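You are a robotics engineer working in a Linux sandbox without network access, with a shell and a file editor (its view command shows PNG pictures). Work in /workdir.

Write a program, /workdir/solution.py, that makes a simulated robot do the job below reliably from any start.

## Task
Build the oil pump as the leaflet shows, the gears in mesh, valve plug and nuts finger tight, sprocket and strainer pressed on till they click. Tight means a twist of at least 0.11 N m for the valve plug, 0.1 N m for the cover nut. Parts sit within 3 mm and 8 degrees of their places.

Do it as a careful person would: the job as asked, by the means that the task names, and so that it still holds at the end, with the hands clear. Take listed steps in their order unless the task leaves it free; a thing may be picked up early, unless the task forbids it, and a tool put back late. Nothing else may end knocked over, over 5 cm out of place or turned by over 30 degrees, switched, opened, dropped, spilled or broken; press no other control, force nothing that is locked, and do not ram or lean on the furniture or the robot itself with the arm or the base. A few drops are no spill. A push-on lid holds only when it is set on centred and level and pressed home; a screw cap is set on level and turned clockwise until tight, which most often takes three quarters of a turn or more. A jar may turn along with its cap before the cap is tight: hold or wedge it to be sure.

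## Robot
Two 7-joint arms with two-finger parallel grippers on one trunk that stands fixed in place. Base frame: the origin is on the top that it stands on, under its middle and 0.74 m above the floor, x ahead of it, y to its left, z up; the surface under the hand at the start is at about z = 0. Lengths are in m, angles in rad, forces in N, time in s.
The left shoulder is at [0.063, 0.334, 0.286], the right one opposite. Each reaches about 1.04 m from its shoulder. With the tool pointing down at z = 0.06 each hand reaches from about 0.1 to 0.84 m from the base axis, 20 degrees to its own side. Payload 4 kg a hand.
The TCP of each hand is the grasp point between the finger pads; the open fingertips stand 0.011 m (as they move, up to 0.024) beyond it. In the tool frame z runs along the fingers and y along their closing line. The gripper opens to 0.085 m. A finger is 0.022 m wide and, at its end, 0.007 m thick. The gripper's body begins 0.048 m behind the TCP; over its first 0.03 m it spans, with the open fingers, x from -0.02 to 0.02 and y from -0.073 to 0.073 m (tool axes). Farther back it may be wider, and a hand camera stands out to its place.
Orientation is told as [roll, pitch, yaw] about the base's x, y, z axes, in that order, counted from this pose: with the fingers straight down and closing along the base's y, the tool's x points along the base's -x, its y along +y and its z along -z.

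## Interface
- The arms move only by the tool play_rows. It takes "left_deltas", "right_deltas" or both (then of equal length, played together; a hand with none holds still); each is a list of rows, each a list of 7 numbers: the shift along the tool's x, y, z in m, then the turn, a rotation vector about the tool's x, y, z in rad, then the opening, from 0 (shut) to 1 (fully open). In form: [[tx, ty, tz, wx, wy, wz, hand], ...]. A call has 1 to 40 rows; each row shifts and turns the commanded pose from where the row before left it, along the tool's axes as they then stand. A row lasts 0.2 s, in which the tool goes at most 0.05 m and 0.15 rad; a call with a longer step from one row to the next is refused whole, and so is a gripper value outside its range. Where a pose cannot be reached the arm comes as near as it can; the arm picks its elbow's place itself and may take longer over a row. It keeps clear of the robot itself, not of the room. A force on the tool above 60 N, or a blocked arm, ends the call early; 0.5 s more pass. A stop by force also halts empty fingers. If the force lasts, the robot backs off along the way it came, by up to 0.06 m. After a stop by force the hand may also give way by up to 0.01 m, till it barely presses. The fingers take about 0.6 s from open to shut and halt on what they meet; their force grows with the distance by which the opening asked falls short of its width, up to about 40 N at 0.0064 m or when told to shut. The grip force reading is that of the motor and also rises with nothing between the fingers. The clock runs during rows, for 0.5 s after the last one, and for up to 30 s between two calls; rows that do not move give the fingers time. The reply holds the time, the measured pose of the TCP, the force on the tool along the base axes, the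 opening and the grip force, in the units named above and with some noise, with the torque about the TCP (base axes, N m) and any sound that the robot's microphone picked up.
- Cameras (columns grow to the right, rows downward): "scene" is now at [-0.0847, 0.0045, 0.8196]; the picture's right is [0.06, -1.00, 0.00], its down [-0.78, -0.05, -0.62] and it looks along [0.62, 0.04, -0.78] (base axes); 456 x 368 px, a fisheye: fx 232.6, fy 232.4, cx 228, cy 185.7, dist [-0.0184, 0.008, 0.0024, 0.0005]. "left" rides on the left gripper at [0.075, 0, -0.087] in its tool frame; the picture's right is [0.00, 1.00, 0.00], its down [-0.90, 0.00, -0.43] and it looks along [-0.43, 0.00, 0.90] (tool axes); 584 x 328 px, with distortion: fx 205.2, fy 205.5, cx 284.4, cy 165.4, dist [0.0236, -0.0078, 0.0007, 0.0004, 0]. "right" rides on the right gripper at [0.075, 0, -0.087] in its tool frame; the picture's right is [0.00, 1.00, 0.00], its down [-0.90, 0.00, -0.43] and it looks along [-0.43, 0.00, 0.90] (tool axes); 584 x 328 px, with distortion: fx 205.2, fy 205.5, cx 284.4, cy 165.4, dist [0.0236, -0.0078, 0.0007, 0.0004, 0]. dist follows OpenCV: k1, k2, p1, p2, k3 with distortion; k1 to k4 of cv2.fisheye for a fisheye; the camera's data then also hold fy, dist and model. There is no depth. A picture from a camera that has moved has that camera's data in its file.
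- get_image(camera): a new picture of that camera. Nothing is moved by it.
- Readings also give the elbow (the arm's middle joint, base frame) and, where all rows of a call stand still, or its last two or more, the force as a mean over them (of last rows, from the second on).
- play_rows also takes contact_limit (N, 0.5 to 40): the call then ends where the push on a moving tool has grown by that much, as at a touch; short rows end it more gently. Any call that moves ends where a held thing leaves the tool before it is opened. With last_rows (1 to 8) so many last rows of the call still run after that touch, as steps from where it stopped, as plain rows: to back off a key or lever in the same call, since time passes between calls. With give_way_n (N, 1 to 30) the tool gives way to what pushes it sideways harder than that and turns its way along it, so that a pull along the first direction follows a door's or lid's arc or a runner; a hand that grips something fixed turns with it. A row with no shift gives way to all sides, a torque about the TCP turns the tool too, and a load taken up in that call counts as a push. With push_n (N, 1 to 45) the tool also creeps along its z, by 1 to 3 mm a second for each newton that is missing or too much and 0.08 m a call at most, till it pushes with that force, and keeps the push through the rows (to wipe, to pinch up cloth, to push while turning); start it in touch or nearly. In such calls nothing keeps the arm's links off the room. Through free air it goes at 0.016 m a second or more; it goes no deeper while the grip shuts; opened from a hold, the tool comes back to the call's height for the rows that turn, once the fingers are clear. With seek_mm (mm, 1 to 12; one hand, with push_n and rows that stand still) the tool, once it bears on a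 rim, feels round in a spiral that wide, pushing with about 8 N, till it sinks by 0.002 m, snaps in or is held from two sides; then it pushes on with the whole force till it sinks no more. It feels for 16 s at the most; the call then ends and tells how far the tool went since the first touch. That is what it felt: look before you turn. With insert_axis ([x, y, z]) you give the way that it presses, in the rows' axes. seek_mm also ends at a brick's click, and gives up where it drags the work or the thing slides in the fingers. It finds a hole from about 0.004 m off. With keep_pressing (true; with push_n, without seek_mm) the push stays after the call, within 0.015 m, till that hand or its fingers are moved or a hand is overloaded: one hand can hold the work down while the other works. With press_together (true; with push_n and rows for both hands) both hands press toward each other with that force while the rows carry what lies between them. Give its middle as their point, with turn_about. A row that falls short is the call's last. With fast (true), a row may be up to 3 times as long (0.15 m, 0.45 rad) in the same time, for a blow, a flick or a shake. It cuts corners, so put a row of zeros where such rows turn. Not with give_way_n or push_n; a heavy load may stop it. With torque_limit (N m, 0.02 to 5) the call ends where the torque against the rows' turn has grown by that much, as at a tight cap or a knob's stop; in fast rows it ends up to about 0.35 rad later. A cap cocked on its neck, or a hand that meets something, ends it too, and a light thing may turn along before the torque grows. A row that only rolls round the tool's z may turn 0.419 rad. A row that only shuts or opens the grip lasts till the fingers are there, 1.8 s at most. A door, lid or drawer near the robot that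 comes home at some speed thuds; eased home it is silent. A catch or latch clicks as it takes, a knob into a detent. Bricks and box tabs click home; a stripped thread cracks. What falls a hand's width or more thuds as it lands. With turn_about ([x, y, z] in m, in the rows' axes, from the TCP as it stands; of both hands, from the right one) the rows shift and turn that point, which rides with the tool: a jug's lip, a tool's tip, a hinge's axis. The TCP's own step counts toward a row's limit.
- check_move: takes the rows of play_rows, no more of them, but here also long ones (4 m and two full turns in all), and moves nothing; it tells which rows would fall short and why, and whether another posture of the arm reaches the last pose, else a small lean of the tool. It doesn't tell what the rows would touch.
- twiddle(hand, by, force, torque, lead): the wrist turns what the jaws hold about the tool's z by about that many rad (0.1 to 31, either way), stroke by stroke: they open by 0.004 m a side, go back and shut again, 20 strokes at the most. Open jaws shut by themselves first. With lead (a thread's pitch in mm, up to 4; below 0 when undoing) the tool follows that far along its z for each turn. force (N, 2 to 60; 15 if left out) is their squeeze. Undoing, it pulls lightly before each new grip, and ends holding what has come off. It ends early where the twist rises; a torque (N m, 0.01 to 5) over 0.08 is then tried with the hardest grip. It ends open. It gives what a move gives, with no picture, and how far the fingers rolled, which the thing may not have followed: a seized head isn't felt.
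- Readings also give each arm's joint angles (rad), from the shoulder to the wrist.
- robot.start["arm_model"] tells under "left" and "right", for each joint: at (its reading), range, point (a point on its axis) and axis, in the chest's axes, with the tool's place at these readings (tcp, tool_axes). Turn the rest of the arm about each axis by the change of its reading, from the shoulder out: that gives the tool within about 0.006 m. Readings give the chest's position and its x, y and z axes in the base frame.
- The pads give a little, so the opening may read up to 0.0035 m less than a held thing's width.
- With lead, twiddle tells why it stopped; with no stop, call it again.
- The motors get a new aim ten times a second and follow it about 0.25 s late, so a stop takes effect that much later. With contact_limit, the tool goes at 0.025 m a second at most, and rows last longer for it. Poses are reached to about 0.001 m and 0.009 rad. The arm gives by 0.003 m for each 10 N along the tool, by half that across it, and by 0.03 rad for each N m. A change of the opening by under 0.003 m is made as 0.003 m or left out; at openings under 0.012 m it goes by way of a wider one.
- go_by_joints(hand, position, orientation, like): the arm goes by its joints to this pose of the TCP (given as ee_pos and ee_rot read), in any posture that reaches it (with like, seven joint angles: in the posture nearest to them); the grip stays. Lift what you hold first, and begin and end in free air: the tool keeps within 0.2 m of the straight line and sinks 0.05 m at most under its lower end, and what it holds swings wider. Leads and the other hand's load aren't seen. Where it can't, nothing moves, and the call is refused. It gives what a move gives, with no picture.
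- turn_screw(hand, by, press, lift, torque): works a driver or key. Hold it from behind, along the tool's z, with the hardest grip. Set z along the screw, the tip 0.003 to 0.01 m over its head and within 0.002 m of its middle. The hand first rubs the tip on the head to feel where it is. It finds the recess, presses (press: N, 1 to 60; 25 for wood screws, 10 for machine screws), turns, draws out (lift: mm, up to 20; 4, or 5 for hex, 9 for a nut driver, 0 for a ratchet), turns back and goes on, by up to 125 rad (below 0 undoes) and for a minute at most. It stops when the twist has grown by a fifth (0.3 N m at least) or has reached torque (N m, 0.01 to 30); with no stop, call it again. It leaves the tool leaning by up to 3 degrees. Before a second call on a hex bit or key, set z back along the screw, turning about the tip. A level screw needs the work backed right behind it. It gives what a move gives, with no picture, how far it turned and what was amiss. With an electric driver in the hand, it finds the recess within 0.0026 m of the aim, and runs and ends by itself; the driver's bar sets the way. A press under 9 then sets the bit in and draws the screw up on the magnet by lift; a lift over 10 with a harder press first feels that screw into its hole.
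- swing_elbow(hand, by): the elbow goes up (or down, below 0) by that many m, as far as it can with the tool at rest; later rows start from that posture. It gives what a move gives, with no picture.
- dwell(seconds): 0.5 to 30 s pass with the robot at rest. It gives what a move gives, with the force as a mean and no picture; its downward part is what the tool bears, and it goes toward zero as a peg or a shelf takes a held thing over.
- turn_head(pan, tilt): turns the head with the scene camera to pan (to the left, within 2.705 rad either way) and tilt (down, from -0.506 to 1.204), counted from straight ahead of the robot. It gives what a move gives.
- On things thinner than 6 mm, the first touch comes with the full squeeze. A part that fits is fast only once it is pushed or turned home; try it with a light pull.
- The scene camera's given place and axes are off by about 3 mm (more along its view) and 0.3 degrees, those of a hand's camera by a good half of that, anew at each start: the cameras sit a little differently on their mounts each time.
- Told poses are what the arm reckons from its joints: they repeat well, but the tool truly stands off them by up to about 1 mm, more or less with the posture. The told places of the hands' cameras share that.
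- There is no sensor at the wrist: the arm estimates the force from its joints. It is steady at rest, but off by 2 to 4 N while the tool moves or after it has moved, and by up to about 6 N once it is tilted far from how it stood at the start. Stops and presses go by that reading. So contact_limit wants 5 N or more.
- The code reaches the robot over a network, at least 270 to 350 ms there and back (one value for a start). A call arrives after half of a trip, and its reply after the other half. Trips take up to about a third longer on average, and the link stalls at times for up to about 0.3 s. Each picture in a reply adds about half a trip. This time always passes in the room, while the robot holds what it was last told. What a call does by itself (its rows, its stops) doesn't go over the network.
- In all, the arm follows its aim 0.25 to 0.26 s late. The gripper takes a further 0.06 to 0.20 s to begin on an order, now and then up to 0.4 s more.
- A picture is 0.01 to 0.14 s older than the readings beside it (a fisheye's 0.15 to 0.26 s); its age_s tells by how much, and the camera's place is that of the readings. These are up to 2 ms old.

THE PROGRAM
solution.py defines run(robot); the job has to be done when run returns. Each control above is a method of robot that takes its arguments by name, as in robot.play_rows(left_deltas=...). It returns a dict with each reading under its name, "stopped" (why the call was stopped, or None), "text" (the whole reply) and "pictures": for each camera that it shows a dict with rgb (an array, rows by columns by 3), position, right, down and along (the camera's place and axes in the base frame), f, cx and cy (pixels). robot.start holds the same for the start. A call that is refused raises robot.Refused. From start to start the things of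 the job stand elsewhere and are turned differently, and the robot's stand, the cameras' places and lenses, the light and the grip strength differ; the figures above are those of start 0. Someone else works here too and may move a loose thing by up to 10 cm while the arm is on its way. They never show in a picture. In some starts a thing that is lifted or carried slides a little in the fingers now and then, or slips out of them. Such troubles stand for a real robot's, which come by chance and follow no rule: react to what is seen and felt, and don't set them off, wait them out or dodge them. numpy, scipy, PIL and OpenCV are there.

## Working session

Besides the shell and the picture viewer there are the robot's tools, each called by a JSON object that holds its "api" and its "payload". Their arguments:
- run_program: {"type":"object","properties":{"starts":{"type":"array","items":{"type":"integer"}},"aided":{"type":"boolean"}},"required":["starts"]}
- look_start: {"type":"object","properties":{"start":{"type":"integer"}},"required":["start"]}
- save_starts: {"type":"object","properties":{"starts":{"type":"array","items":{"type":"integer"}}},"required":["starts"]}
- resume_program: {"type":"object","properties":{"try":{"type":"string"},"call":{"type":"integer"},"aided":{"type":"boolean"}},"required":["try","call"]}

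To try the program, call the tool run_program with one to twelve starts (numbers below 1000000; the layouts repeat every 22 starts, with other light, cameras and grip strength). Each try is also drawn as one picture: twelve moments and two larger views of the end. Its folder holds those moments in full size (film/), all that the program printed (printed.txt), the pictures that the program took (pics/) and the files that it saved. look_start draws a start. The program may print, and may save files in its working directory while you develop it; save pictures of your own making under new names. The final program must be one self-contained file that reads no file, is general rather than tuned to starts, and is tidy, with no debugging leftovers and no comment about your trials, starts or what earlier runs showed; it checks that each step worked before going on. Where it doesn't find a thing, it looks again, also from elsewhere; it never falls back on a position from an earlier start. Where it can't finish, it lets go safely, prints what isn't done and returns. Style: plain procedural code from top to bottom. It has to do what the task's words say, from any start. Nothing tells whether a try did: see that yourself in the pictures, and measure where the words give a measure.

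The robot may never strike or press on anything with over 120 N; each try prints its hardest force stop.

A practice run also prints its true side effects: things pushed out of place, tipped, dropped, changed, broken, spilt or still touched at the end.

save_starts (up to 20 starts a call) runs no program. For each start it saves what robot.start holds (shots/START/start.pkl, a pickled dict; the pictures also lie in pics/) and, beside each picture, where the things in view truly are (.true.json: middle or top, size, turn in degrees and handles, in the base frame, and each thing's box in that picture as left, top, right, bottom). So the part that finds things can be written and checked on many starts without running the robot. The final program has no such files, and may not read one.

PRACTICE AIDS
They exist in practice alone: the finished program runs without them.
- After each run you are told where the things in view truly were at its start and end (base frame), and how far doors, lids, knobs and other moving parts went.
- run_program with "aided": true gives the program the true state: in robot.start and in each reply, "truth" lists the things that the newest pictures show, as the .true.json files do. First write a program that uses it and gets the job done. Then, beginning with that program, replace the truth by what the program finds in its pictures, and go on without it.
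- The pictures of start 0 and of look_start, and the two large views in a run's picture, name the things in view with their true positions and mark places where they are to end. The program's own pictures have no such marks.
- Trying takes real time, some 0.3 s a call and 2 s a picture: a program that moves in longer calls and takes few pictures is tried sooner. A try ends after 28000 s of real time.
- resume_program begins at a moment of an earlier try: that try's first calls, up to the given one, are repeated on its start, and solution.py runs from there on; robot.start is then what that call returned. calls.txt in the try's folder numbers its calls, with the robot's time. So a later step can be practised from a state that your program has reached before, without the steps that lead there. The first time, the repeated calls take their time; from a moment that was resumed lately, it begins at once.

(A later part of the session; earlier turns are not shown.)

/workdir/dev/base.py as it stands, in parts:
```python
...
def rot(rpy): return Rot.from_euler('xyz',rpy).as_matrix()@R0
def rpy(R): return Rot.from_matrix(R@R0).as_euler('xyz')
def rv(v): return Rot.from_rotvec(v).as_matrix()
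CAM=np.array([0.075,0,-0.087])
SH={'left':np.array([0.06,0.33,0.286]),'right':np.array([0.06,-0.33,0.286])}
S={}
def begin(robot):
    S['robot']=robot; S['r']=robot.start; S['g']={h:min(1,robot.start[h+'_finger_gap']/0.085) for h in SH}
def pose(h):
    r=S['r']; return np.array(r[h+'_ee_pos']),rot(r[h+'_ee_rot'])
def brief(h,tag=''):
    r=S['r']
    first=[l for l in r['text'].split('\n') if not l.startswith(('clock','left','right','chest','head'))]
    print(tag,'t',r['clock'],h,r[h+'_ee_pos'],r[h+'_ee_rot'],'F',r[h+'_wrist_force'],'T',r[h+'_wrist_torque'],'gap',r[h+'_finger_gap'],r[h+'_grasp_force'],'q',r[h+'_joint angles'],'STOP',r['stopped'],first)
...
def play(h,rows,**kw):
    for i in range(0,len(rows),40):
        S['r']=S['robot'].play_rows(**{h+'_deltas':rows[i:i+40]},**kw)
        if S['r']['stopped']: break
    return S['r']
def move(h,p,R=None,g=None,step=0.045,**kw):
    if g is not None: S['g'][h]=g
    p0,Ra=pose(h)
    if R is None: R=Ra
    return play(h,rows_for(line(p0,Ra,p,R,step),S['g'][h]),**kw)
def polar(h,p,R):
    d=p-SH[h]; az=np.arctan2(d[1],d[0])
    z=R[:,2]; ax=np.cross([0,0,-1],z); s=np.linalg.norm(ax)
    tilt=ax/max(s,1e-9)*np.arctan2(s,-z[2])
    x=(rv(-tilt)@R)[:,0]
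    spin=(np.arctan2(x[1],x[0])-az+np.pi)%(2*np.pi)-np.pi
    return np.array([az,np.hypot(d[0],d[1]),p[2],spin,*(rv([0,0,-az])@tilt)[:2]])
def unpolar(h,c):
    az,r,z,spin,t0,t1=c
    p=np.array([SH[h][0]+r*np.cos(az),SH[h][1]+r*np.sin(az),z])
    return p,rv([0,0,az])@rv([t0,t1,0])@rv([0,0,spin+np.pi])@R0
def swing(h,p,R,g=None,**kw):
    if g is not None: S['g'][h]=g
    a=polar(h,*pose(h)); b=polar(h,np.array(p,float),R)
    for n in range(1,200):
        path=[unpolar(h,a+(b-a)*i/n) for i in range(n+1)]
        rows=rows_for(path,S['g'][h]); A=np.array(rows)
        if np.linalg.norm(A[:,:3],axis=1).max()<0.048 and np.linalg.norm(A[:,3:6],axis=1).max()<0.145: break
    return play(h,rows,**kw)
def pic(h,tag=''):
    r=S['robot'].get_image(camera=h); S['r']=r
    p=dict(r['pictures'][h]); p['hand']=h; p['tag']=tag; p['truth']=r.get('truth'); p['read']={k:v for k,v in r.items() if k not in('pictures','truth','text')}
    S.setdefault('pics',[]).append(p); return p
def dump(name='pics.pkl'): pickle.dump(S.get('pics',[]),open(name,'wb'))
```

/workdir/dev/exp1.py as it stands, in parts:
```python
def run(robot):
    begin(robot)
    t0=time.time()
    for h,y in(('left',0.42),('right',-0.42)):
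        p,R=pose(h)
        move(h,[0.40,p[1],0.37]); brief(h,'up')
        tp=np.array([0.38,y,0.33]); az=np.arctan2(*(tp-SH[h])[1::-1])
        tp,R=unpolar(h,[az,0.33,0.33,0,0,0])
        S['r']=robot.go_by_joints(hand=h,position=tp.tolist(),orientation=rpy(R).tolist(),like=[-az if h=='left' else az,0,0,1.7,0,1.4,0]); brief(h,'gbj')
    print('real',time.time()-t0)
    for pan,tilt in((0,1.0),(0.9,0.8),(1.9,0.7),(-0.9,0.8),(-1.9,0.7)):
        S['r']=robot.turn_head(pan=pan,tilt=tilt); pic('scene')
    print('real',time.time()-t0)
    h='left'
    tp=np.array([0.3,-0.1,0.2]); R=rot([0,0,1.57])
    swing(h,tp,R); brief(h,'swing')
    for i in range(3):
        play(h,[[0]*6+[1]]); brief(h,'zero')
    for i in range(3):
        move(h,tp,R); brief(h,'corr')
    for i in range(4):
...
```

View /workdir/dev/v.png

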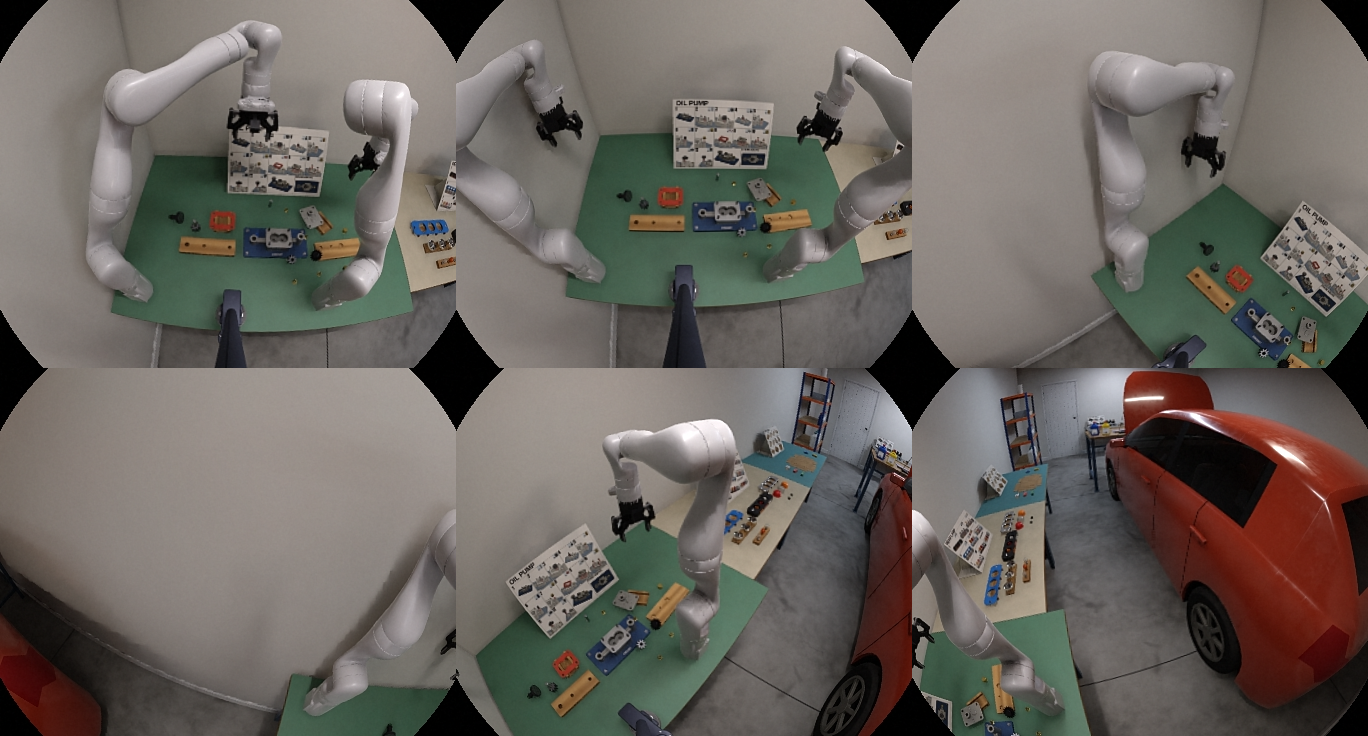

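```bash
cd /workdir; cat > dev/cam.py <<'E'
import numpy as np, cv2
def project(pic,P):
    A=np.array([pic['right'],pic['down'],pic['along']]); q=(np.asarray(P)-pic['position'])@A.T
    d=pic['dist']
    if pic['model']=='fisheye':
        r=np.hypot(q[...,0],q[...,1]); th=np.arctan2(r,q[...,2]); t2=th*th
        k=th*(1+t2*(d[0]+t2*(d[1]+t2*(d[2]+t2*d[3]))))/np.maximum(r,1e-9)
        x,y=q[...,0]*k,q[...,1]*k
    else:
        z=np.maximum(q[...,2],1e-3); x=q[...,0]/z; y=q[...,1]/z; r2=np.minimum(x*x+y*y,3.5)
        k=1+r2*(d[0]+r2*(d[1]+r2*d[4]))
        x,y=x*k+2*d[2]*x*y+d[3]*(r2+2*x*x), y*k+d[2]*(r2+2*y*y)+2*d[3]*x*y
    return np.stack([pic['cx']+pic['f']*x,pic['cy']+pic['fy']*y],-1)
def ortho(pic,x0,x1,y0,y1,z,res):
    X,Y=np.meshgrid(np.arange(x1,x0,-res),np.arange(y1,y0,-res),indexing='ij')
    uv=project(pic,np.stack([X,Y,np.full_like(X,z)],-1)).astype(np.float32)
    return cv2.remap(pic['rgb'],uv[...,0],uv[...,1],cv2.INTER_CUBIC)
E
python3 -c "
import sys; sys.path.insert(0,'dev')
from cam import *
import pickle
from PIL import Image
ims=[]
for s in range(22):
    d=pickle.load(open(f'shots/{s}/start.pkl','rb')); p=d['pictures']['scene']
    o=ortho(p,-0.3,0.9,-0.9,0.9,0,0.005).astype(float)
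    g=(o[...,1]>1.15*o[...,0])&(o[...,1]>1.08*o[...,2])&(o[...,1]>25)
    g=cv2.morphologyEx(g.astype(np.uint8),cv2.MORPH_OPEN,np.ones((3,3)))
    i,j=np.nonzero(g); x=0.9-i*0.005; y=0.9-j*0.005
    b=(o[...,2]>1.4*o[...,0])&(o[...,2]>1.15*o[...,1])&(o[...,2]>25)
    n,l,st,c=cv2.connectedComponentsWithStats(cv2.morphologyEx(b.astype(np.uint8),cv2.MORPH_CLOSE,np.ones((5,5))))
    k=1+st[1:,4].argmax()
    print(s,np.percentile(x,[0.3,99.7]).round(3),np.percentile(y,[0.3,99.7]).round(3),'plate',(0.9-0.005*(st[k,1]+st[k,3]/2)).round(3),(0.9-0.005*(st[k,0]+st[k,2]/2)).round(3),st[k,2:4]*0.005, np.median(o[g>0],0))
    ims.append(o.astype(np.uint8))
W=np.vstack([np.hstack([ims[i*4+j] for j in range(4)]) for i in range(3)])
Image.fromarray(W).save('dev/v.png')
"
```

```text
0 [-0.045  0.74 ] [-0.755  0.435] plate 0.288 -0.16 [0.25  0.125] [58. 82. 66.]
1 [-0.09  0.69] [-0.405  0.77 ] plate 0.243 0.118 [0.105 0.125] [71. 91. 64.]
2 [-0.145  0.645] [-0.45  0.74] plate 0.238 -0.795 [0.21  0.085] [76. 98. 70.]
3 [-0.055  0.735] [-0.75  0.44] plate 0.285 -0.155 [0.25 0.12] [51. 72. 50.]
4 [-0.045  0.745] [-0.745  0.44 ] plate 0.292 -0.158 [0.245 0.125] [49. 68. 50.]
5 [-0.05   0.745] [-0.755  0.44 ] plate 0.29 -0.16 [0.25 0.13] [44. 65. 51.]
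6 [-0.045  0.745] [-0.755  0.435] plate 0.29 -0.093 [0.115 0.12 ] [60. 76. 50.]
7 [-0.1   0.69] [-0.695  0.49 ] plate 0.235 -0.032 [0.105 0.12 ] [60. 80. 56.]
8 [-0.04   0.745] [-0.745  0.43 ] plate 0.25 -0.085 [0.1  0.09] [56. 76. 49.]
9 [-0.045  0.74 ] [-0.745  0.435] plate 0.272 -0.158 [0.245 0.095] [75. 97. 67.]
10 [-0.05  0.73] [-0.755  0.425] plate 0.285 -0.093 [0.105 0.12 ] [50. 66. 41.]
11 [-0.045  0.745] [-0.745  0.44 ] plate 0.29 -0.088 [0.105 0.12 ] [73. 94. 65.]
12 [-0.095  0.7  ] [-0.71   0.485] plate 0.245 -0.037 [0.095 0.12 ] [58. 77. 51.]
13 [-0.05  0.76] [-0.765  0.44 ] plate 0.295 -0.162 [0.255 0.13 ] [50. 75. 58.]
14 [-0.043  0.75 ] [-0.76  0.43] plate 0.272 -0.243 [0.095 0.075] [67. 86. 58.]
15 [-0.145  0.645] [-0.655  0.535] plate 0.18 -0.13 [0.1  0.14] [44. 62. 41.]
16 [-0.045  0.74 ] [-0.75   0.435] plate 0.29 -0.09 [0.11 0.12] [63. 79. 54.]
17 [-0.055  0.73 ] [-0.74   0.435] plate 0.285 -0.083 [0.105 0.12 ] [68. 91. 64.]
18 [-0.05   0.745] [-0.75  0.44] plate 0.29 -0.158 [0.245 0.12 ] [56. 79. 55.]
19 [-0.045  0.745] [-0.755  0.435] plate 0.292 -0.16 [0.25  0.125] [64. 85. 62.]
20 [-0.05   0.735] [-0.755  0.43 ] plate 0.285 -0.105 [0.13 0.12] [56. 76. 54.]
21 [-0.045  0.745] [-0.75   0.435] plate 0.29 -0.093 [0.105 0.12 ] [66. 86. 58.]
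```

```bash
cd /workdir
python3 - <<'E'
import re
s=open('/workdir/dev/base.py').read()
s=s.replace("r=S['robot'].get_image(camera=h); S['r']=r","r=S['robot'].get_image(camera=h)\n    if h!='scene': S['r']=r")
open('/workdir/dev/base.py','w').write(s)
s=open('/workdir/dev/exp1.py').read()
s=s.replace("(('left',0.42),('right',-0.42))","(('left',0.25),('right',-0.50))")
s=s.replace("""    for pan,tilt in((0,1.0),(0.9,0.8),(1.9,0.7),(-0.9,0.8),(-1.9,0.7)):
        S['r']=robot.turn_head(pan=pan,tilt=tilt); pic('scene')
""","")
open('/workdir/dev/exp1.py','w').write(s)
E
cat dev/base.py dev/exp1.py > solution.py
```

```text
(no output)
```

{"api": "run_program", "payload": {"starts": [0], "aided": true}}

```text
start 0: the program ran to its end; ended at 61 s after 44 calls; force stops 0; side effects: none; picture: runs/006_start0/film.png
truly, at the start (base frame, m): idler spindle middle [0.46, -0.141, 0.023], turned -27.0 degrees; idler gear middle [0.213, -0.214, 0.018], turned -143.0 degrees; drive gear middle [0.33, 0.155, 0.037], turned -58.0 degrees; relief spring middle [0.308, -0.083, 0.022], turned -104.0 degrees; red gasket middle [0.372, 0.053, 0.017], turned -90.0 degrees; pump cover middle [0.4, -0.314, 0.026], turned -160.0 degrees; valve plug middle [0.34, -0.464, 0.011], turned -31.0 degrees; cover nut middle [0.442, -0.213, 0.005], turned 97.0 degrees; cover nut middle [0.311, -0.28, 0.015], turned -165.0 degrees; drive sprocket middle [0.23, -0.313, 0.019], turned -107.0 degrees; pickup strainer middle [0.373, 0.248, 0.016], turned -12.0 degrees; cover rest middle [0.379, -0.361, 0.008], turned -57.0 degrees; valve block middle [0.257, -0.423, 0.012], turned -85.0 degrees; leaflet middle [0.616, -0.167, 0.133], turned -90.0 degrees; gasket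 rest middle [0.372, 0.053, 0.008], turned -90.0 degrees; gear block middle [0.257, 0.103, 0.008], turned -90.0 degrees
truly, at the end (base frame, m): idler spindle middle [0.46, -0.141, 0.023], turned -27.0 degrees; idler gear middle [0.213, -0.214, 0.018], turned -143.0 degrees; drive gear middle [0.33, 0.155, 0.037], turned -58.0 degrees; relief piston middle [0.173, -0.434, 0.012], turned -19.0 degrees; relief spring middle [0.308, -0.083, 0.022], turned -104.0 degrees; red gasket middle [0.372, 0.053, 0.017], turned -90.0 degrees; pump cover middle [0.4, -0.314, 0.026], turned -160.0 degrees; valve plug middle [0.34, -0.464, 0.011], turned -31.0 degrees; cover nut middle [0.442, -0.213, 0.005], turned 97.0 degrees; cover nut middle [0.157, -0.324, 0.005], turned 135.0 degrees; cover nut middle [0.13, -0.225, 0.005], turned -112.0 degrees; cover nut middle [0.311, -0.28, 0.015], turned -165.0 degrees; drive sprocket middle [0.23, -0.313, 0.019], turned -107.0 degrees; pickup strainer middle [0.373, 0.248, 0.016], turned -12.0 degrees; gasket rest middle [0.372, 0.053, 0.008], turned -90.0 degrees; gear block middle [0.257, 0.103, 0.008], turned -90.0 degrees
would meet the robot's body; short by 0.3 m and 0.0 rad; no clear posture reaches the last pose from here; it does with the tool turned by [-0.367, 0.367, 0.0] rad about the base axes)", 'truth': [{'name': 'idler spindle', 'centre': [0.46, -0.141, 0.023], 'size': [0.012, 0.012, 0.045], 'yaw': -27.0, 'tilt': 0, 'foot_top_z': [0.0, 0.045]}, {'name': 'idler gear', 'centre': [0.213, -0.214, 0.018], 'size': [0.036, 0.037, 0.024], 'yaw': -143.0, 'tilt': 23, 'foot_top_z': [-0.003, 0.039]}, {'name': 'drive gear', 'centre': [0.33, 0.155, 0.037], 'size': [0.036, 0.037, 0.074], 'yaw': -58.0, 'tilt': 0, 'foot_top_z': [0.0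, 0.074]}, {'name': 'relief spring', 'centre': [0.308, -0.083, 0.022], 'size': [0.013, 0.013, 0.024], 'yaw': -104.0, 'tilt': 0, 'foot_top_z': [0.01, 0.034]}, {'name': 'red gasket', 'centre': [0.372, 0.053, 0.017], 'size': [0.098, 0.08, 0.002], 'yaw': -90.0, 'tilt': 0, 'foot_top_z': [0.016, 0.018]}, {'name': 'pump cover', 'centre': [0.4, -0.314, 0.026], 'size': [0.098, 0.08, 0.021], 'yaw': -160.0, 'tilt': 0, 'foot_top_z': [0.016, 0.037]}, {'name': 'valve plug', 'centre': [0.34, -0.464, 0.011], 'size': [0.023, 0.022, 0.021], 'yaw': -31.0, 'tilt': 0, 'foot_top_z': [0.0, 0.021]}, {'name': 'cover nut', 'centre': [0.442, -0.213, 0.005], 'size': [0.017, 0.017, 0.01], 'yaw': 97.0, 'tilt': 0, 'foot_top_z': [0.0, 0.01]}, {'name': 'cover nut', 'centre': [0.13, -0.225, 0.005], 'size': [0.017, 0.017, 0.01], 'yaw': -112.0, 'tilt': 0, 'foot_top_z': [0.0, 0.01]}, {'name': 'cover nut', 'centre': [0.311, -0.28, 0.015], 'size': [0.017, 0.017, 0.01], 'yaw': -165.0, 'tilt': 0, 'foot_top_z': [0.01, 0.02]}, {'name': 'drive sprocket', 'centre': [0.23, -0.313, 0.019], 'size': [0.05, 0.05, 0.019], 'yaw': -107.0, 'tilt': 32, 'foot_top_z': [-0.006, 0.044]}, {'name': 'pickup strainer', 'centre': [0.373, 0.248, 0.016], 'size': [0.048, 0.047, 0.058], 'yaw': -12.0, 'tilt': 71, 'foot_top_z': [-0.015, 0.048]}, {'name': 'gasket rest', 'centre': [0.372, 0.053, 0.008], 'size': [0.066, 0.092, 0.016], 'yaw': -90.0, 'tilt': 0, 'foot_top_z': [0.0, 0.016]}, {'name': 'gear block', 'centre': [0.257, 0.103, 0.008], 'size': [0.21, 0.064, 0.016], 'yaw': -90.0, 'tilt': 0, 'foot_top_z': [0.0, 0.016]}, {'name': 'cover rest', 'centre': [0.379, -0.361, 0.008], 'size': [0.066, 0.092, 0.016], 'yaw': -57.0, 'tilt': 0, 'foot_top_z': [0.0, 0.016]}, {'name': 'leaflet', 'centre': [0.616, -0.167, 0.133], 'size': [0.42, 0.193, 0.265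], 'yaw': -90.0, 'tilt': 0, 'foot_top_z': [0.0, 0.265]}]}
every row is in reach
```

```bash
cd /workdir; cut -c1-260 $(ls -d runs/* | tail -1)/printed.txt
```

```text
up t 1.6 left [0.3998, -0.0347, 0.3699] [0.0, 0.0, 0.002] F [0.5, -2.1, -0.5] T [0.04, -0.28, -0.18] gap 0.0853 0.1 q [0.695, 0.466, -0.229, 1.061, 0.103, 1.623, 2.248] STOP None []
gbj t 9.1 left [0.3797, 0.2502, 0.3302] [-0.002, 0.0, 2.897] F [0.5, -1.9, -1.0] T [0.14, -0.21, -0.1] gap 0.0853 0.1 q [0.386, 0.049, 0.152, 1.733, -0.007, 1.36, 0.012] STOP None []
up t 10.6 right [0.3994, -0.4408, 0.3702] [-0.002, -0.002, -0.002] F [-3.3, 0.7, -0.3] T [-0.24, -0.63, 0.22] gap 0.0853 0.0 q [0.843, 0.326, 1.583, 1.576, -0.326, 1.567, -2.402] STOP None []
gbj t 18.5 right [0.351, -0.4852, 0.3301] [-0.002, 0.0, 2.651] F [0.8, -1.2, -0.4] T [0.23, 0.11, 0.23] gap 0.0853 0.1 q [-0.319, 0.049, 0.185, 1.735, -0.01, 1.358, 0.016] STOP None []
real 9.395817041397095
real 9.395823001861572
swing t 21.6 left [0.3007, -0.1004, 0.2009] [0.0, 0.005, 1.571] F [-1.1, -1.9, -0.4] T [0.12, -0.4, -0.16] gap 0.0853 0.1 q [0.885, 0.543, -0.272, 1.501, 0.154, 1.114, 0.384] STOP None []
zero t 22.7 left [0.301, -0.1003, 0.2007] [0.0, 0.003, 1.571] F [-0.7, -1.9, -1.1] T [0.15, -0.26, -0.14] gap 0.0853 0.0 q [0.885, 0.545, -0.272, 1.499, 0.154, 1.117, 0.384] STOP None []
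zero t 23.8 left [0.301, -0.1003, 0.2006] [0.0, 0.003, 1.571] F [-0.6, -1.9, -1.1] T [0.15, -0.25, -0.14] gap 0.0853 0.1 q [0.885, 0.545, -0.272, 1.499, 0.154, 1.117, 0.384] STOP None []
zero t 24.8 left [0.301, -0.1003, 0.2006] [0.0, 0.003, 1.571] F [-0.6, -1.8, -1.0] T [0.14, -0.25, -0.14] gap 0.0853 0.0 q [0.885, 0.545, -0.272, 1.499, 0.154, 1.117, 0.384] STOP None []
corr t 25.9 left [0.3, -0.1004, 0.1992] [0.0, 0.002, 1.571] F [-0.2, -1.7, 0.3] T [0.16, -0.4, -0.1] gap 0.0853 0.1 q [0.888, 0.546, -0.272, 1.503, 0.154, 1.114, 0.38] STOP None []
corr t 27.0 left [0.2999, -0.0994, 0.2004] [0.0, 0.003, 1.571] F [0.6, -1.3, -0.5] T [0.22, -0.14, -0.18] gap 0.0853 0.0 q [0.885, 0.543, -0.272, 1.504, 0.154, 1.114, 0.382] STOP None []
corr t 28.1 left [0.2999, -0.1006, 0.2004] [0.0, -0.005, 1.571] F [0.4, -1.0, -0.8] T [0.14, -0.19, -0.12] gap 0.0853 0.0 q [0.892, 0.55, -0.271, 1.491, 0.157, 1.127, 0.379] STOP None []
0.3mm t 29.1 left [0.2998, -0.1004, 0.2002] [0.0, -0.005, 1.571] F [0.4, -1.0, -0.7] T [0.13, -0.19, -0.11] gap 0.0853 0.0 q [0.892, 0.55, -0.271, 1.492, 0.157, 1.127, 0.379] STOP None []
0.3mm t 30.2 left [0.2998, -0.1004, 0.2002] [0.0, -0.005, 1.571] F [0.4, -1.0, -0.7] T [0.12, -0.19, -0.12] gap 0.0853 0.1 q [0.892, 0.55, -0.271, 1.492, 0.157, 1.127, 0.379] STOP None []
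0.3mm t 31.2 left [0.3001, -0.1015, 0.2004] [0.0, -0.005, 1.571] F [0.5, -0.7, -1.3] T [0.15, -0.14, -0.11] gap 0.0853 0.1 q [0.894, 0.552, -0.271, 1.487, 0.157, 1.129, 0.377] STOP None []
0.3mm t 32.3 left [0.3001, -0.1014, 0.2003] [0.002, -0.005, 1.571] F [0.5, -0.7, -1.3] T [0.15, -0.15, -0.11] gap 0.0853 0.0 q [0.894, 0.552, -0.271, 1.489, 0.157, 1.129, 0.377] STOP None []
0.5mm t 33.4 left [0.3001, -0.1014, 0.2003] [0.002, -0.005, 1.571] F [0.5, -0.8, -1.3] T [0.14, -0.14, -0.11] gap 0.0853 0.0 q [0.894, 0.552, -0.271, 1.489, 0.157, 1.129, 0.377] STOP None []
0.5mm t 34.4 left [0.2989, -0.1015, 0.2005] [0.002, -0.005, 1.571] F [0.4, -0.6, -1.8] T [-0.07, -0.12, -0.04] gap 0.0853 0.0 q [0.895, 0.552, -0.271, 1.491, 0.157, 1.127, 0.375] STOP None []
0.5mm t 35.5 left [0.299, -0.1015, 0.2006] [0.002, -0.005, 1.571] F [0.4, -0.6, -1.8] T [-0.07, -0.12, -0.04] gap 0.0853 0.1 q [0.895, 0.55, -0.271, 1.491, 0.157, 1.127, 0.375] STOP None []
0.5mm t 36.5 left [0.298, -0.1015, 0.2001] [0.002, -0.007, 1.571] F [0.8, -1.2, -1.7] T [0.11, -0.01, -0.17] gap 0.0853 0.0 q [0.895, 0.55, -0.271, 1.492, 0.157, 1.127, 0.374] STOP None []
4mrad t 37.6 left [0.2982, -0.1013, 0.2001] [-0.009, -0.007, 1.571] F [0.9, -1.3, -0.8] T [0.09, -0.05, -0.15] gap 0.0853 0.1 q [0.902, 0.546, -0.267, 1.496, 0.164, 1.122, 0.367] STOP None []
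4mrad t 38.6 left [0.2983, -0.1014, 0.2001] [-0.009, -0.007, 1.571] F [0.9, -1.4, -0.8] T [0.1, -0.04, -0.14] gap 0.0853 0.0 q [0.902, 0.546, -0.267, 1.496, 0.164, 1.122, 0.367] STOP None []
4mrad t 39.7 left [0.2982, -0.1013, 0.1999] [-0.018, -0.007, 1.571] F [0.6, -1.7, -0.8] T [0.13, -0.11, -0.19] gap 0.0853 0.1 q [0.909, 0.545, -0.265, 1.501, 0.171, 1.117, 0.36] STOP None []
fwd t 40.8 left [0.2789, -0.1211, 0.1802] [-0.018, -0.009, 1.571] F [0.0, -1.3, -0.9] T [0.03, -0.14, -0.28] gap 0.0853 0.0 q [0.967, 0.586, -0.262, 1.497, 0.185, 1.082, 0.297] STOP None []
back t 41.8 left [0.2981, -0.1014, 0.2003] [-0.016, -0.006, 1.57] F [-0.3, -1.4, -1.5] T [-0.07, -0.37, -0.14] gap 0.0853 0.0 q [0.904, 0.545, -0.269, 1.501, 0.171, 1.117, 0.36] STOP None []
fwd t 42.9 left [0.2786, -0.1217, 0.1799] [-0.018, -0.009, 1.571] F [-1.0, -1.2, -3.5] T [-0.18, -0.35, -0.13] gap 0.0853 0.0 q [0.981, 0.585, -0.239, 1.497, 0.171, 1.079, 0.307] STOP None []
back t 44.0 left [0.2978, -0.1009, 0.2007] [-0.016, -0.005, 1.571] F [0.6, -2.6, -0.7] T [0.06, -0.13, -0.29] gap 0.0853 0.0 q [0.918, 0.539, -0.246, 1.504, 0.159, 1.114, 0.37] STOP None []
fwd t 45.0 left [0.2785, -0.1218, 0.1795] [-0.017, -0.009, 1.571] F [0.2, -1.5, 0.7] T [0.15, -0.07, -0.01] gap 0.0853 0.1 q [0.979, 0.585, -0.243, 1.499, 0.173, 1.079, 0.305] STOP None []
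back t 46.1 left [0.2979, -0.1019, 0.2006] [-0.016, -0.005, 1.571] F [0.0, -3.3, -1.9] T [0.47, -0.33, -0.11] gap 0.0853 0.0 q [0.918, 0.541, -0.25, 1.501, 0.161, 1.115, 0.368] STOP None []
real 23.98751664161682
g0.8 t 47.3 left [0.2979, -0.1009, 0.2003] [-0.016, -0.007, 1.571] F [-0.4, -3.2, -1.6] T [0.47, -0.22, -0.17] gap 0.0685 0.0 q [0.918, 0.541, -0.248, 1.503, 0.161, 1.115, 0.367] STOP None []
g0.6 t 49.3 left [0.2979, -0.1009, 0.2002] [-0.016, -0.007, 1.571] F [-0.4, -3.2, -1.6] T [0.47, -0.22, -0.18] gap 0.0512 0.0 q [0.918, 0.541, -0.248, 1.503, 0.161, 1.115, 0.367] STOP None []
g0.4 t 51.3 left [0.2979, -0.1009, 0.2002] [-0.016, -0.007, 1.571] F [-0.4, -3.1, -1.7] T [0.47, -0.21, -0.18] gap 0.0344 0.0 q [0.918, 0.541, -0.248, 1.503, 0.161, 1.115, 0.367] STOP None []
g0.2 t 53.3 left [0.2979, -0.1009, 0.2001] [-0.016, -0.007, 1.571] F [-0.4, -3.1, -1.6] T [0.47, -0.22, -0.17] gap 0.0172 0.0 q [0.918, 0.541, -0.248, 1.503, 0.161, 1.115, 0.367] STOP None []
g0.1 t 55.1 left [0.2978, -0.1009, 0.2001] [-0.016, -0.007, 1.571] F [-0.4, -3.1, -1.6] T [0.47, -0.22, -0.18] gap 0.0088 0.1 q [0.918, 0.541, -0.248, 1.503, 0.161, 1.115, 0.367] STOP None []
g0.0 t 57.0 left [0.2978, -0.1009, 0.2] [-0.016, -0.007, 1.571] F [-0.4, -3.2, -1.6] T [0.47, -0.22, -0.17] gap 0.0 32.2 q [0.918, 0.541, -0.248, 1.503, 0.161, 1.115, 0.367] STOP None []
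g1.0 t 59.2 left [0.2978, -0.1009, 0.2] [-0.016, -0.007, 1.571] F [-0.4, -3.2, -1.6] T [0.49, -0.21, -0.16] gap 0.0853 0.1 q [0.918, 0.541, -0.248, 1.503, 0.161, 1.115, 0.367] STOP None []
real 33.26206398010254
{'stopped': None, 'text': "left hand would fall short: row 2 (row 2: the arm would meet the robot's body; short by 0.3 m and 0.0 rad; no clear posture reaches the last pose from here; it does with the tool turned by [-0.367, 0.367, 0.0] rad about the base axes
every row is in reach
```

```bash
cd /workdir
python3 - <<'E'
s=open('/workdir/dev/base.py').read()
s=s.replace("def pose(h):","""    S['cmd']={h:pose(h) for h in SH}
def pose(h):""")
s=s.replace("""        if S['r']['stopped']: break
    return""","""        p,R=S['cmd'][h]
        for r in rows[i:i+40]:
            p=p+R@np.array(r[:3]); R=R@rv(r[3:6])
        S['cmd'][h]=(p,R); pm,Rm=pose(h)
        if S['r']['stopped'] or 'push_n' in kw or 'give_way_n' in kw or np.linalg.norm(pm-p)>0.006:
            if np.linalg.norm(pm-p)>0.006 and not kw: brief(h,'SHORT '+str(p.round(4)))
            S['cmd'][h]=(pm,Rm)
        if S['r']['stopped']: break
    return""")
s=s.replace("p0,Ra=pose(h)\n    if R is None","p0,Ra=S['cmd'][h]\n    if R is None")
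s=s.replace("a=polar(h,*pose(h));","a=polar(h,*S['cmd'][h]);")
s+='''
def home(h,y,x=0.36,z=0.33):
    p,R=pose(h)
    move(h,[min(p[0],x),p[1],max(p[2],0.33)])
    tp=np.array([x,y,z]); d=tp-SH[h]; az=np.arctan2(d[1],d[0])
    tp,R=unpolar(h,[az,np.hypot(d[0],d[1]),z,0,0,0])
    S['r']=S['robot'].go_by_joints(hand=h,position=tp.tolist(),orientation=rpy(R).tolist(),like=[-az if h=='left' else az,0,0,1.7,0,1.4,0]); S['cmd'][h]=(tp,R)
def view(target,d,az,theta,up=0.26):
    R=rv([0,0,az])@rot([0,-(theta-0.445+up),0])
    v=np.array([np.sin(theta)*np.cos(az),np.sin(theta)*np.sin(az),-np.cos(theta)])
    return np.array(target)-d*v-R@CAM,R
def still(h,n=1): return play(h,[[0]*6+[S['g'][h]]]*n)
'''
open('/workdir/dev/base.py','w').write(s)
E
cat > dev/exp2.py <<'E'
def run(robot):
    begin(robot)
    home('left',0.30,x=0.28,z=0.5); home('right',-0.45)
    h='right'
    T=dict(plug=[0.34,-0.464,0.01],cover=[0.4,-0.314,0.025],spindle=[0.46,-0.141,0.02],nut=[0.442,-0.213,0.005],sprocket=[0.23,-0.313,0.02],pump=[0.29,-0.17,0.04],idler=[0.213,-0.214,0.018],piston=[0.173,-0.434,0.012],spring=[0.308,-0.083,0.02],gasket=[0.372,0.053,0.017],drive=[0.33,0.155,0.035],strainer=[0.373,0.248,0.02])
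    V=[('plug',0.135,1.57,0.87),('plug',0.15,2.6,0.3),('piston',0.17,3.0,0.85),('sprocket',0.15,3.14,0.8),('cover',0.17,1.57,0.2),('cover',0.15,1.2,0.87),('nut',0.15,1.57,0.87),('spindle',0.16,1.57,0.8),('pump',0.19,1.57,0.2),('pump',0.2,3.14,0.9),('spring',0.16,3.14,0.8),('gasket',0.17,3.14,0.2),('drive',0.16,1.57,0.85),('drive',0.15,1.57,0.2),('strainer',0.16,1.57,0.2),('strainer',0.16,0.6,0.85),('strainer',0.16,1.8,0.85)]
    for n,d,az,th in V:
        p,R=view(T[n],d,az,th)
        p0,Ra=S['cmd'][h]
        move(h,p0+[0,0,0.05]); swing(h,p+[0,0,0.05],R); move(h,p); still(h); brief(h,n); pic(h,n)
    dump()
E
cat dev/base.py dev/exp2.py > solution.py
```

```text
(no output)
```

{"api": "run_program", "payload": {"starts": [0], "aided": true}}

```text
start 0: the program ran to its end; ended at 142 s after 89 calls; force stops 0; side effects: none; picture: runs/007_start0/film.png
truly, at the start (base frame, m): idler spindle middle [0.46, -0.141, 0.023], turned -27.0 degrees; idler gear middle [0.213, -0.214, 0.018], turned -143.0 degrees; drive gear middle [0.33, 0.155, 0.037], turned -58.0 degrees; relief spring middle [0.308, -0.083, 0.022], turned -104.0 degrees; red gasket middle [0.372, 0.053, 0.017], turned -90.0 degrees; pump cover middle [0.4, -0.314, 0.026], turned -160.0 degrees; valve plug middle [0.34, -0.464, 0.011], turned -31.0 degrees; cover nut middle [0.442, -0.213, 0.005], turned 97.0 degrees; cover nut middle [0.311, -0.28, 0.015], turned -165.0 degrees; drive sprocket middle [0.23, -0.313, 0.019], turned -107.0 degrees; pickup strainer middle [0.373, 0.248, 0.016], turned -12.0 degrees; cover rest middle [0.379, -0.361, 0.008], turned -57.0 degrees; valve block middle [0.257, -0.423, 0.012], turned -85.0 degrees; leaflet middle [0.616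, -0.167, 0.133], turned -90.0 degrees; gasket rest middle [0.372, 0.053, 0.008], turned -90.0 degrees; gear block middle [0.257, 0.103, 0.008], turned -90.0 degrees
truly, at the end (base frame, m): idler spindle middle [0.46, -0.141, 0.023], turned -27.0 degrees; idler gear middle [0.213, -0.214, 0.018], turned -143.0 degrees; drive gear middle [0.33, 0.155, 0.037], turned -58.0 degrees; relief spring middle [0.308, -0.083, 0.022], turned -104.0 degrees; red gasket middle [0.372, 0.053, 0.017], turned -90.0 degrees; pump cover middle [0.4, -0.314, 0.026], turned -160.0 degrees; valve plug middle [0.34, -0.464, 0.011], turned -31.0 degrees; cover nut middle [0.442, -0.213, 0.005], turned 97.0 degrees; cover nut middle [0.311, -0.28, 0.015], turned -165.0 degrees; drive sprocket middle [0.23, -0.313, 0.019], turned -107.0 degrees; pickup strainer middle [0.373, 0.248, 0.016], turned -12.0 degrees; gear block middle [0.257, 0.103, 0.008], turned -90.0 degrees; gasket rest middle [0.372, 0.053, 0.008], turned -90.0 degrees
 STOP None []
cover t 51.1 right [0.4001, -0.2714, 0.1057] [0.0, -0.014, 1.573] F [-1.6, -0.4, -1.1] T [0.0, -0.24, 0.13] gap 0.0853 0.0 q [0.349, 0.405, 0.251, 2.138, -0.194, 0.618, -1.527] STOP None []
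cover t 57.6 right [0.3994, -0.3153, 0.1019] [0.004, -0.682, 1.197] F [-1.1, 1.8, -0.2] T [-0.29, -0.16, -0.04] gap 0.0853 0.1 q [-0.44, 0.562, 0.159, 2.285, -1.108, 0.864, -0.374] STOP None []
nut t 64.7 right [0.4421, -0.2143, 0.0813] [0.0, -0.686, 1.571] F [-0.5, 0.1, -0.1] T [-0.25, 0.03, -0.01] gap 0.0853 0.0 q [-0.187, 0.689, 0.031, 2.053, -0.986, 0.864, -0.518] STOP None []
spindle t 70.1 right [0.4605, -0.1448, 0.1041] [0.002, -0.613, 1.569] F [0.0, -0.3, -0.2] T [0.0, 0.04, -0.04] gap 0.0853 0.0 q [0.026, 0.614, 0.014, 2.002, -0.967, 0.784, -0.791] STOP None []
pump t 76.4 right [0.2908, -0.1316, 0.1405] [0.0, -0.017, 1.565] F [-1.2, 0.6, 1.4] T [-0.15, -0.32, 0.1] gap 0.0853 0.0 q [1.141, 0.264, 0.546, 2.227, -0.236, 0.693, -2.007] STOP None []
pump t 84.1 right [0.3334, -0.1697, 0.1477] [-0.003, -0.716, 3.141] F [-2.5, -0.7, 0.3] T [0.11, -0.34, 0.11] gap 0.0853 0.1 q [0.408, 0.721, 0.143, 1.63, -0.272, 1.504, -0.15] STOP None []
spring t 89.9 right [0.3123, -0.0828, 0.1037] [0.0, -0.616, 3.138] F [0.2, -2.2, 1.5] T [0.3, -0.16, 0.1] gap 0.0853 0.1 q [0.586, 0.756, 0.11, 1.665, -0.363, 1.307, -0.288] STOP None []
gasket t 96.1 right [0.3301, 0.0537, 0.0977] [0.0, -0.018, 3.138] F [-0.1, -0.3, 0.3] T [-0.1, -0.17, 0.24] gap 0.0853 0.1 q [1.082, 0.63, 0.208, 1.721, -0.185, 0.82, -0.787] STOP None []
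drive t 103.5 right [0.3309, 0.1475, 0.1184] [0.0, -0.665, 1.572] F [-0.7, 1.9, -1.1] T [-0.21, -0.17, 0.09] gap 0.0853 0.0 q [0.792, 0.597, -0.024, 2.019, -1.546, 0.428, -0.949] STOP None []
drive t 110.1 right [0.3307, 0.2016, 0.0961] [-0.003, -0.014, 1.569] F [-1.6, -1.0, 0.1] T [0.24, -0.39, 0.17] gap 0.0853 0.1 q [1.398, 0.916, 0.623, 1.244, -0.545, 1.131, -2.313] STOP None []
strainer t 115.8 right [0.3738, 0.2923, 0.0913] [-0.003, -0.014, 1.569] F [0.1, 0.0, 1.2] T [-0.1, -0.04, -0.04] gap 0.0853 0.1 q [1.253, 1.173, 0.595, 0.627, -0.555, 1.424, -2.487] STOP None []
strainer t 128.4 right [0.368, 0.2433, 0.1037] [0.003, -0.662, 0.595] F [0.3, 0.5, -0.9] T [-0.1, -0.01, 0.19] gap 0.0853 0.0 q [1.318, 0.759, 0.099, 1.695, 1.155, 0.351, 1.431] STOP None []
strainer t 140.9 right [0.3758, 0.2408, 0.104] [0.005, -0.669, 1.798] F [-0.4, -1.5, -2.5] T [0.14, -0.05, -0.05] gap 0.0853 0.0 q [0.845, 0.82, 0.051, 1.552, -1.082, 0.668, -1.309] STOP None []
```

```bash
cd /workdir; cat > dev/crops.py <<'E'
import sys,pickle; sys.path.insert(0,'/workdir/dev')
from cam import *
def crop(p,c=(284,110),w=70,k=4,gain=None):
    im=p['rgb']; x,y=int(c[0]),int(c[1])
    im=cv2.copyMakeBorder(im,w,w,w,w,0)[y:y+2*w,x:x+2*w]
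    im=cv2.resize(im,None,fx=k,fy=k,interpolation=cv2.INTER_CUBIC)[::-1,::-1]
    return (255*(im/255.)**0.65).astype(np.uint8)
def sheet(ims,n,name='/workdir/dev/v.png'):
    H=max(i.shape[0] for i in ims);W=max(i.shape[1] for i in ims)
    out=np.zeros(((len(ims)+n-1)//n*H,n*W,3),np.uint8)
    for i,im in enumerate(ims): out[i//n*H:i//n*H+im.shape[0],i%n*W:i%n*W+im.shape[1]]=im
    cv2.imwrite(name,out[...,::-1])
E
python3 -c "
import sys; sys.path.insert(0,'dev')
from crops import *
P=pickle.load(open('runs/007_start0/pics.pkl','rb'))
sheet([crop(P[i],w=w,k=420/2/w) for i,w in [(0,30),(1,30),(2,30),(3,42),(6,21),(7,35),(10,30),(12,60),(13,42),(14,60),(15,60),(16,60)]],4)
sheet([crop(P[i],w=w,k=800/2/w) for i,w in [(4,100),(5,100),(8,125),(9,125)]],2,'dev/v2.png')
"
```

```text
(no output)
```

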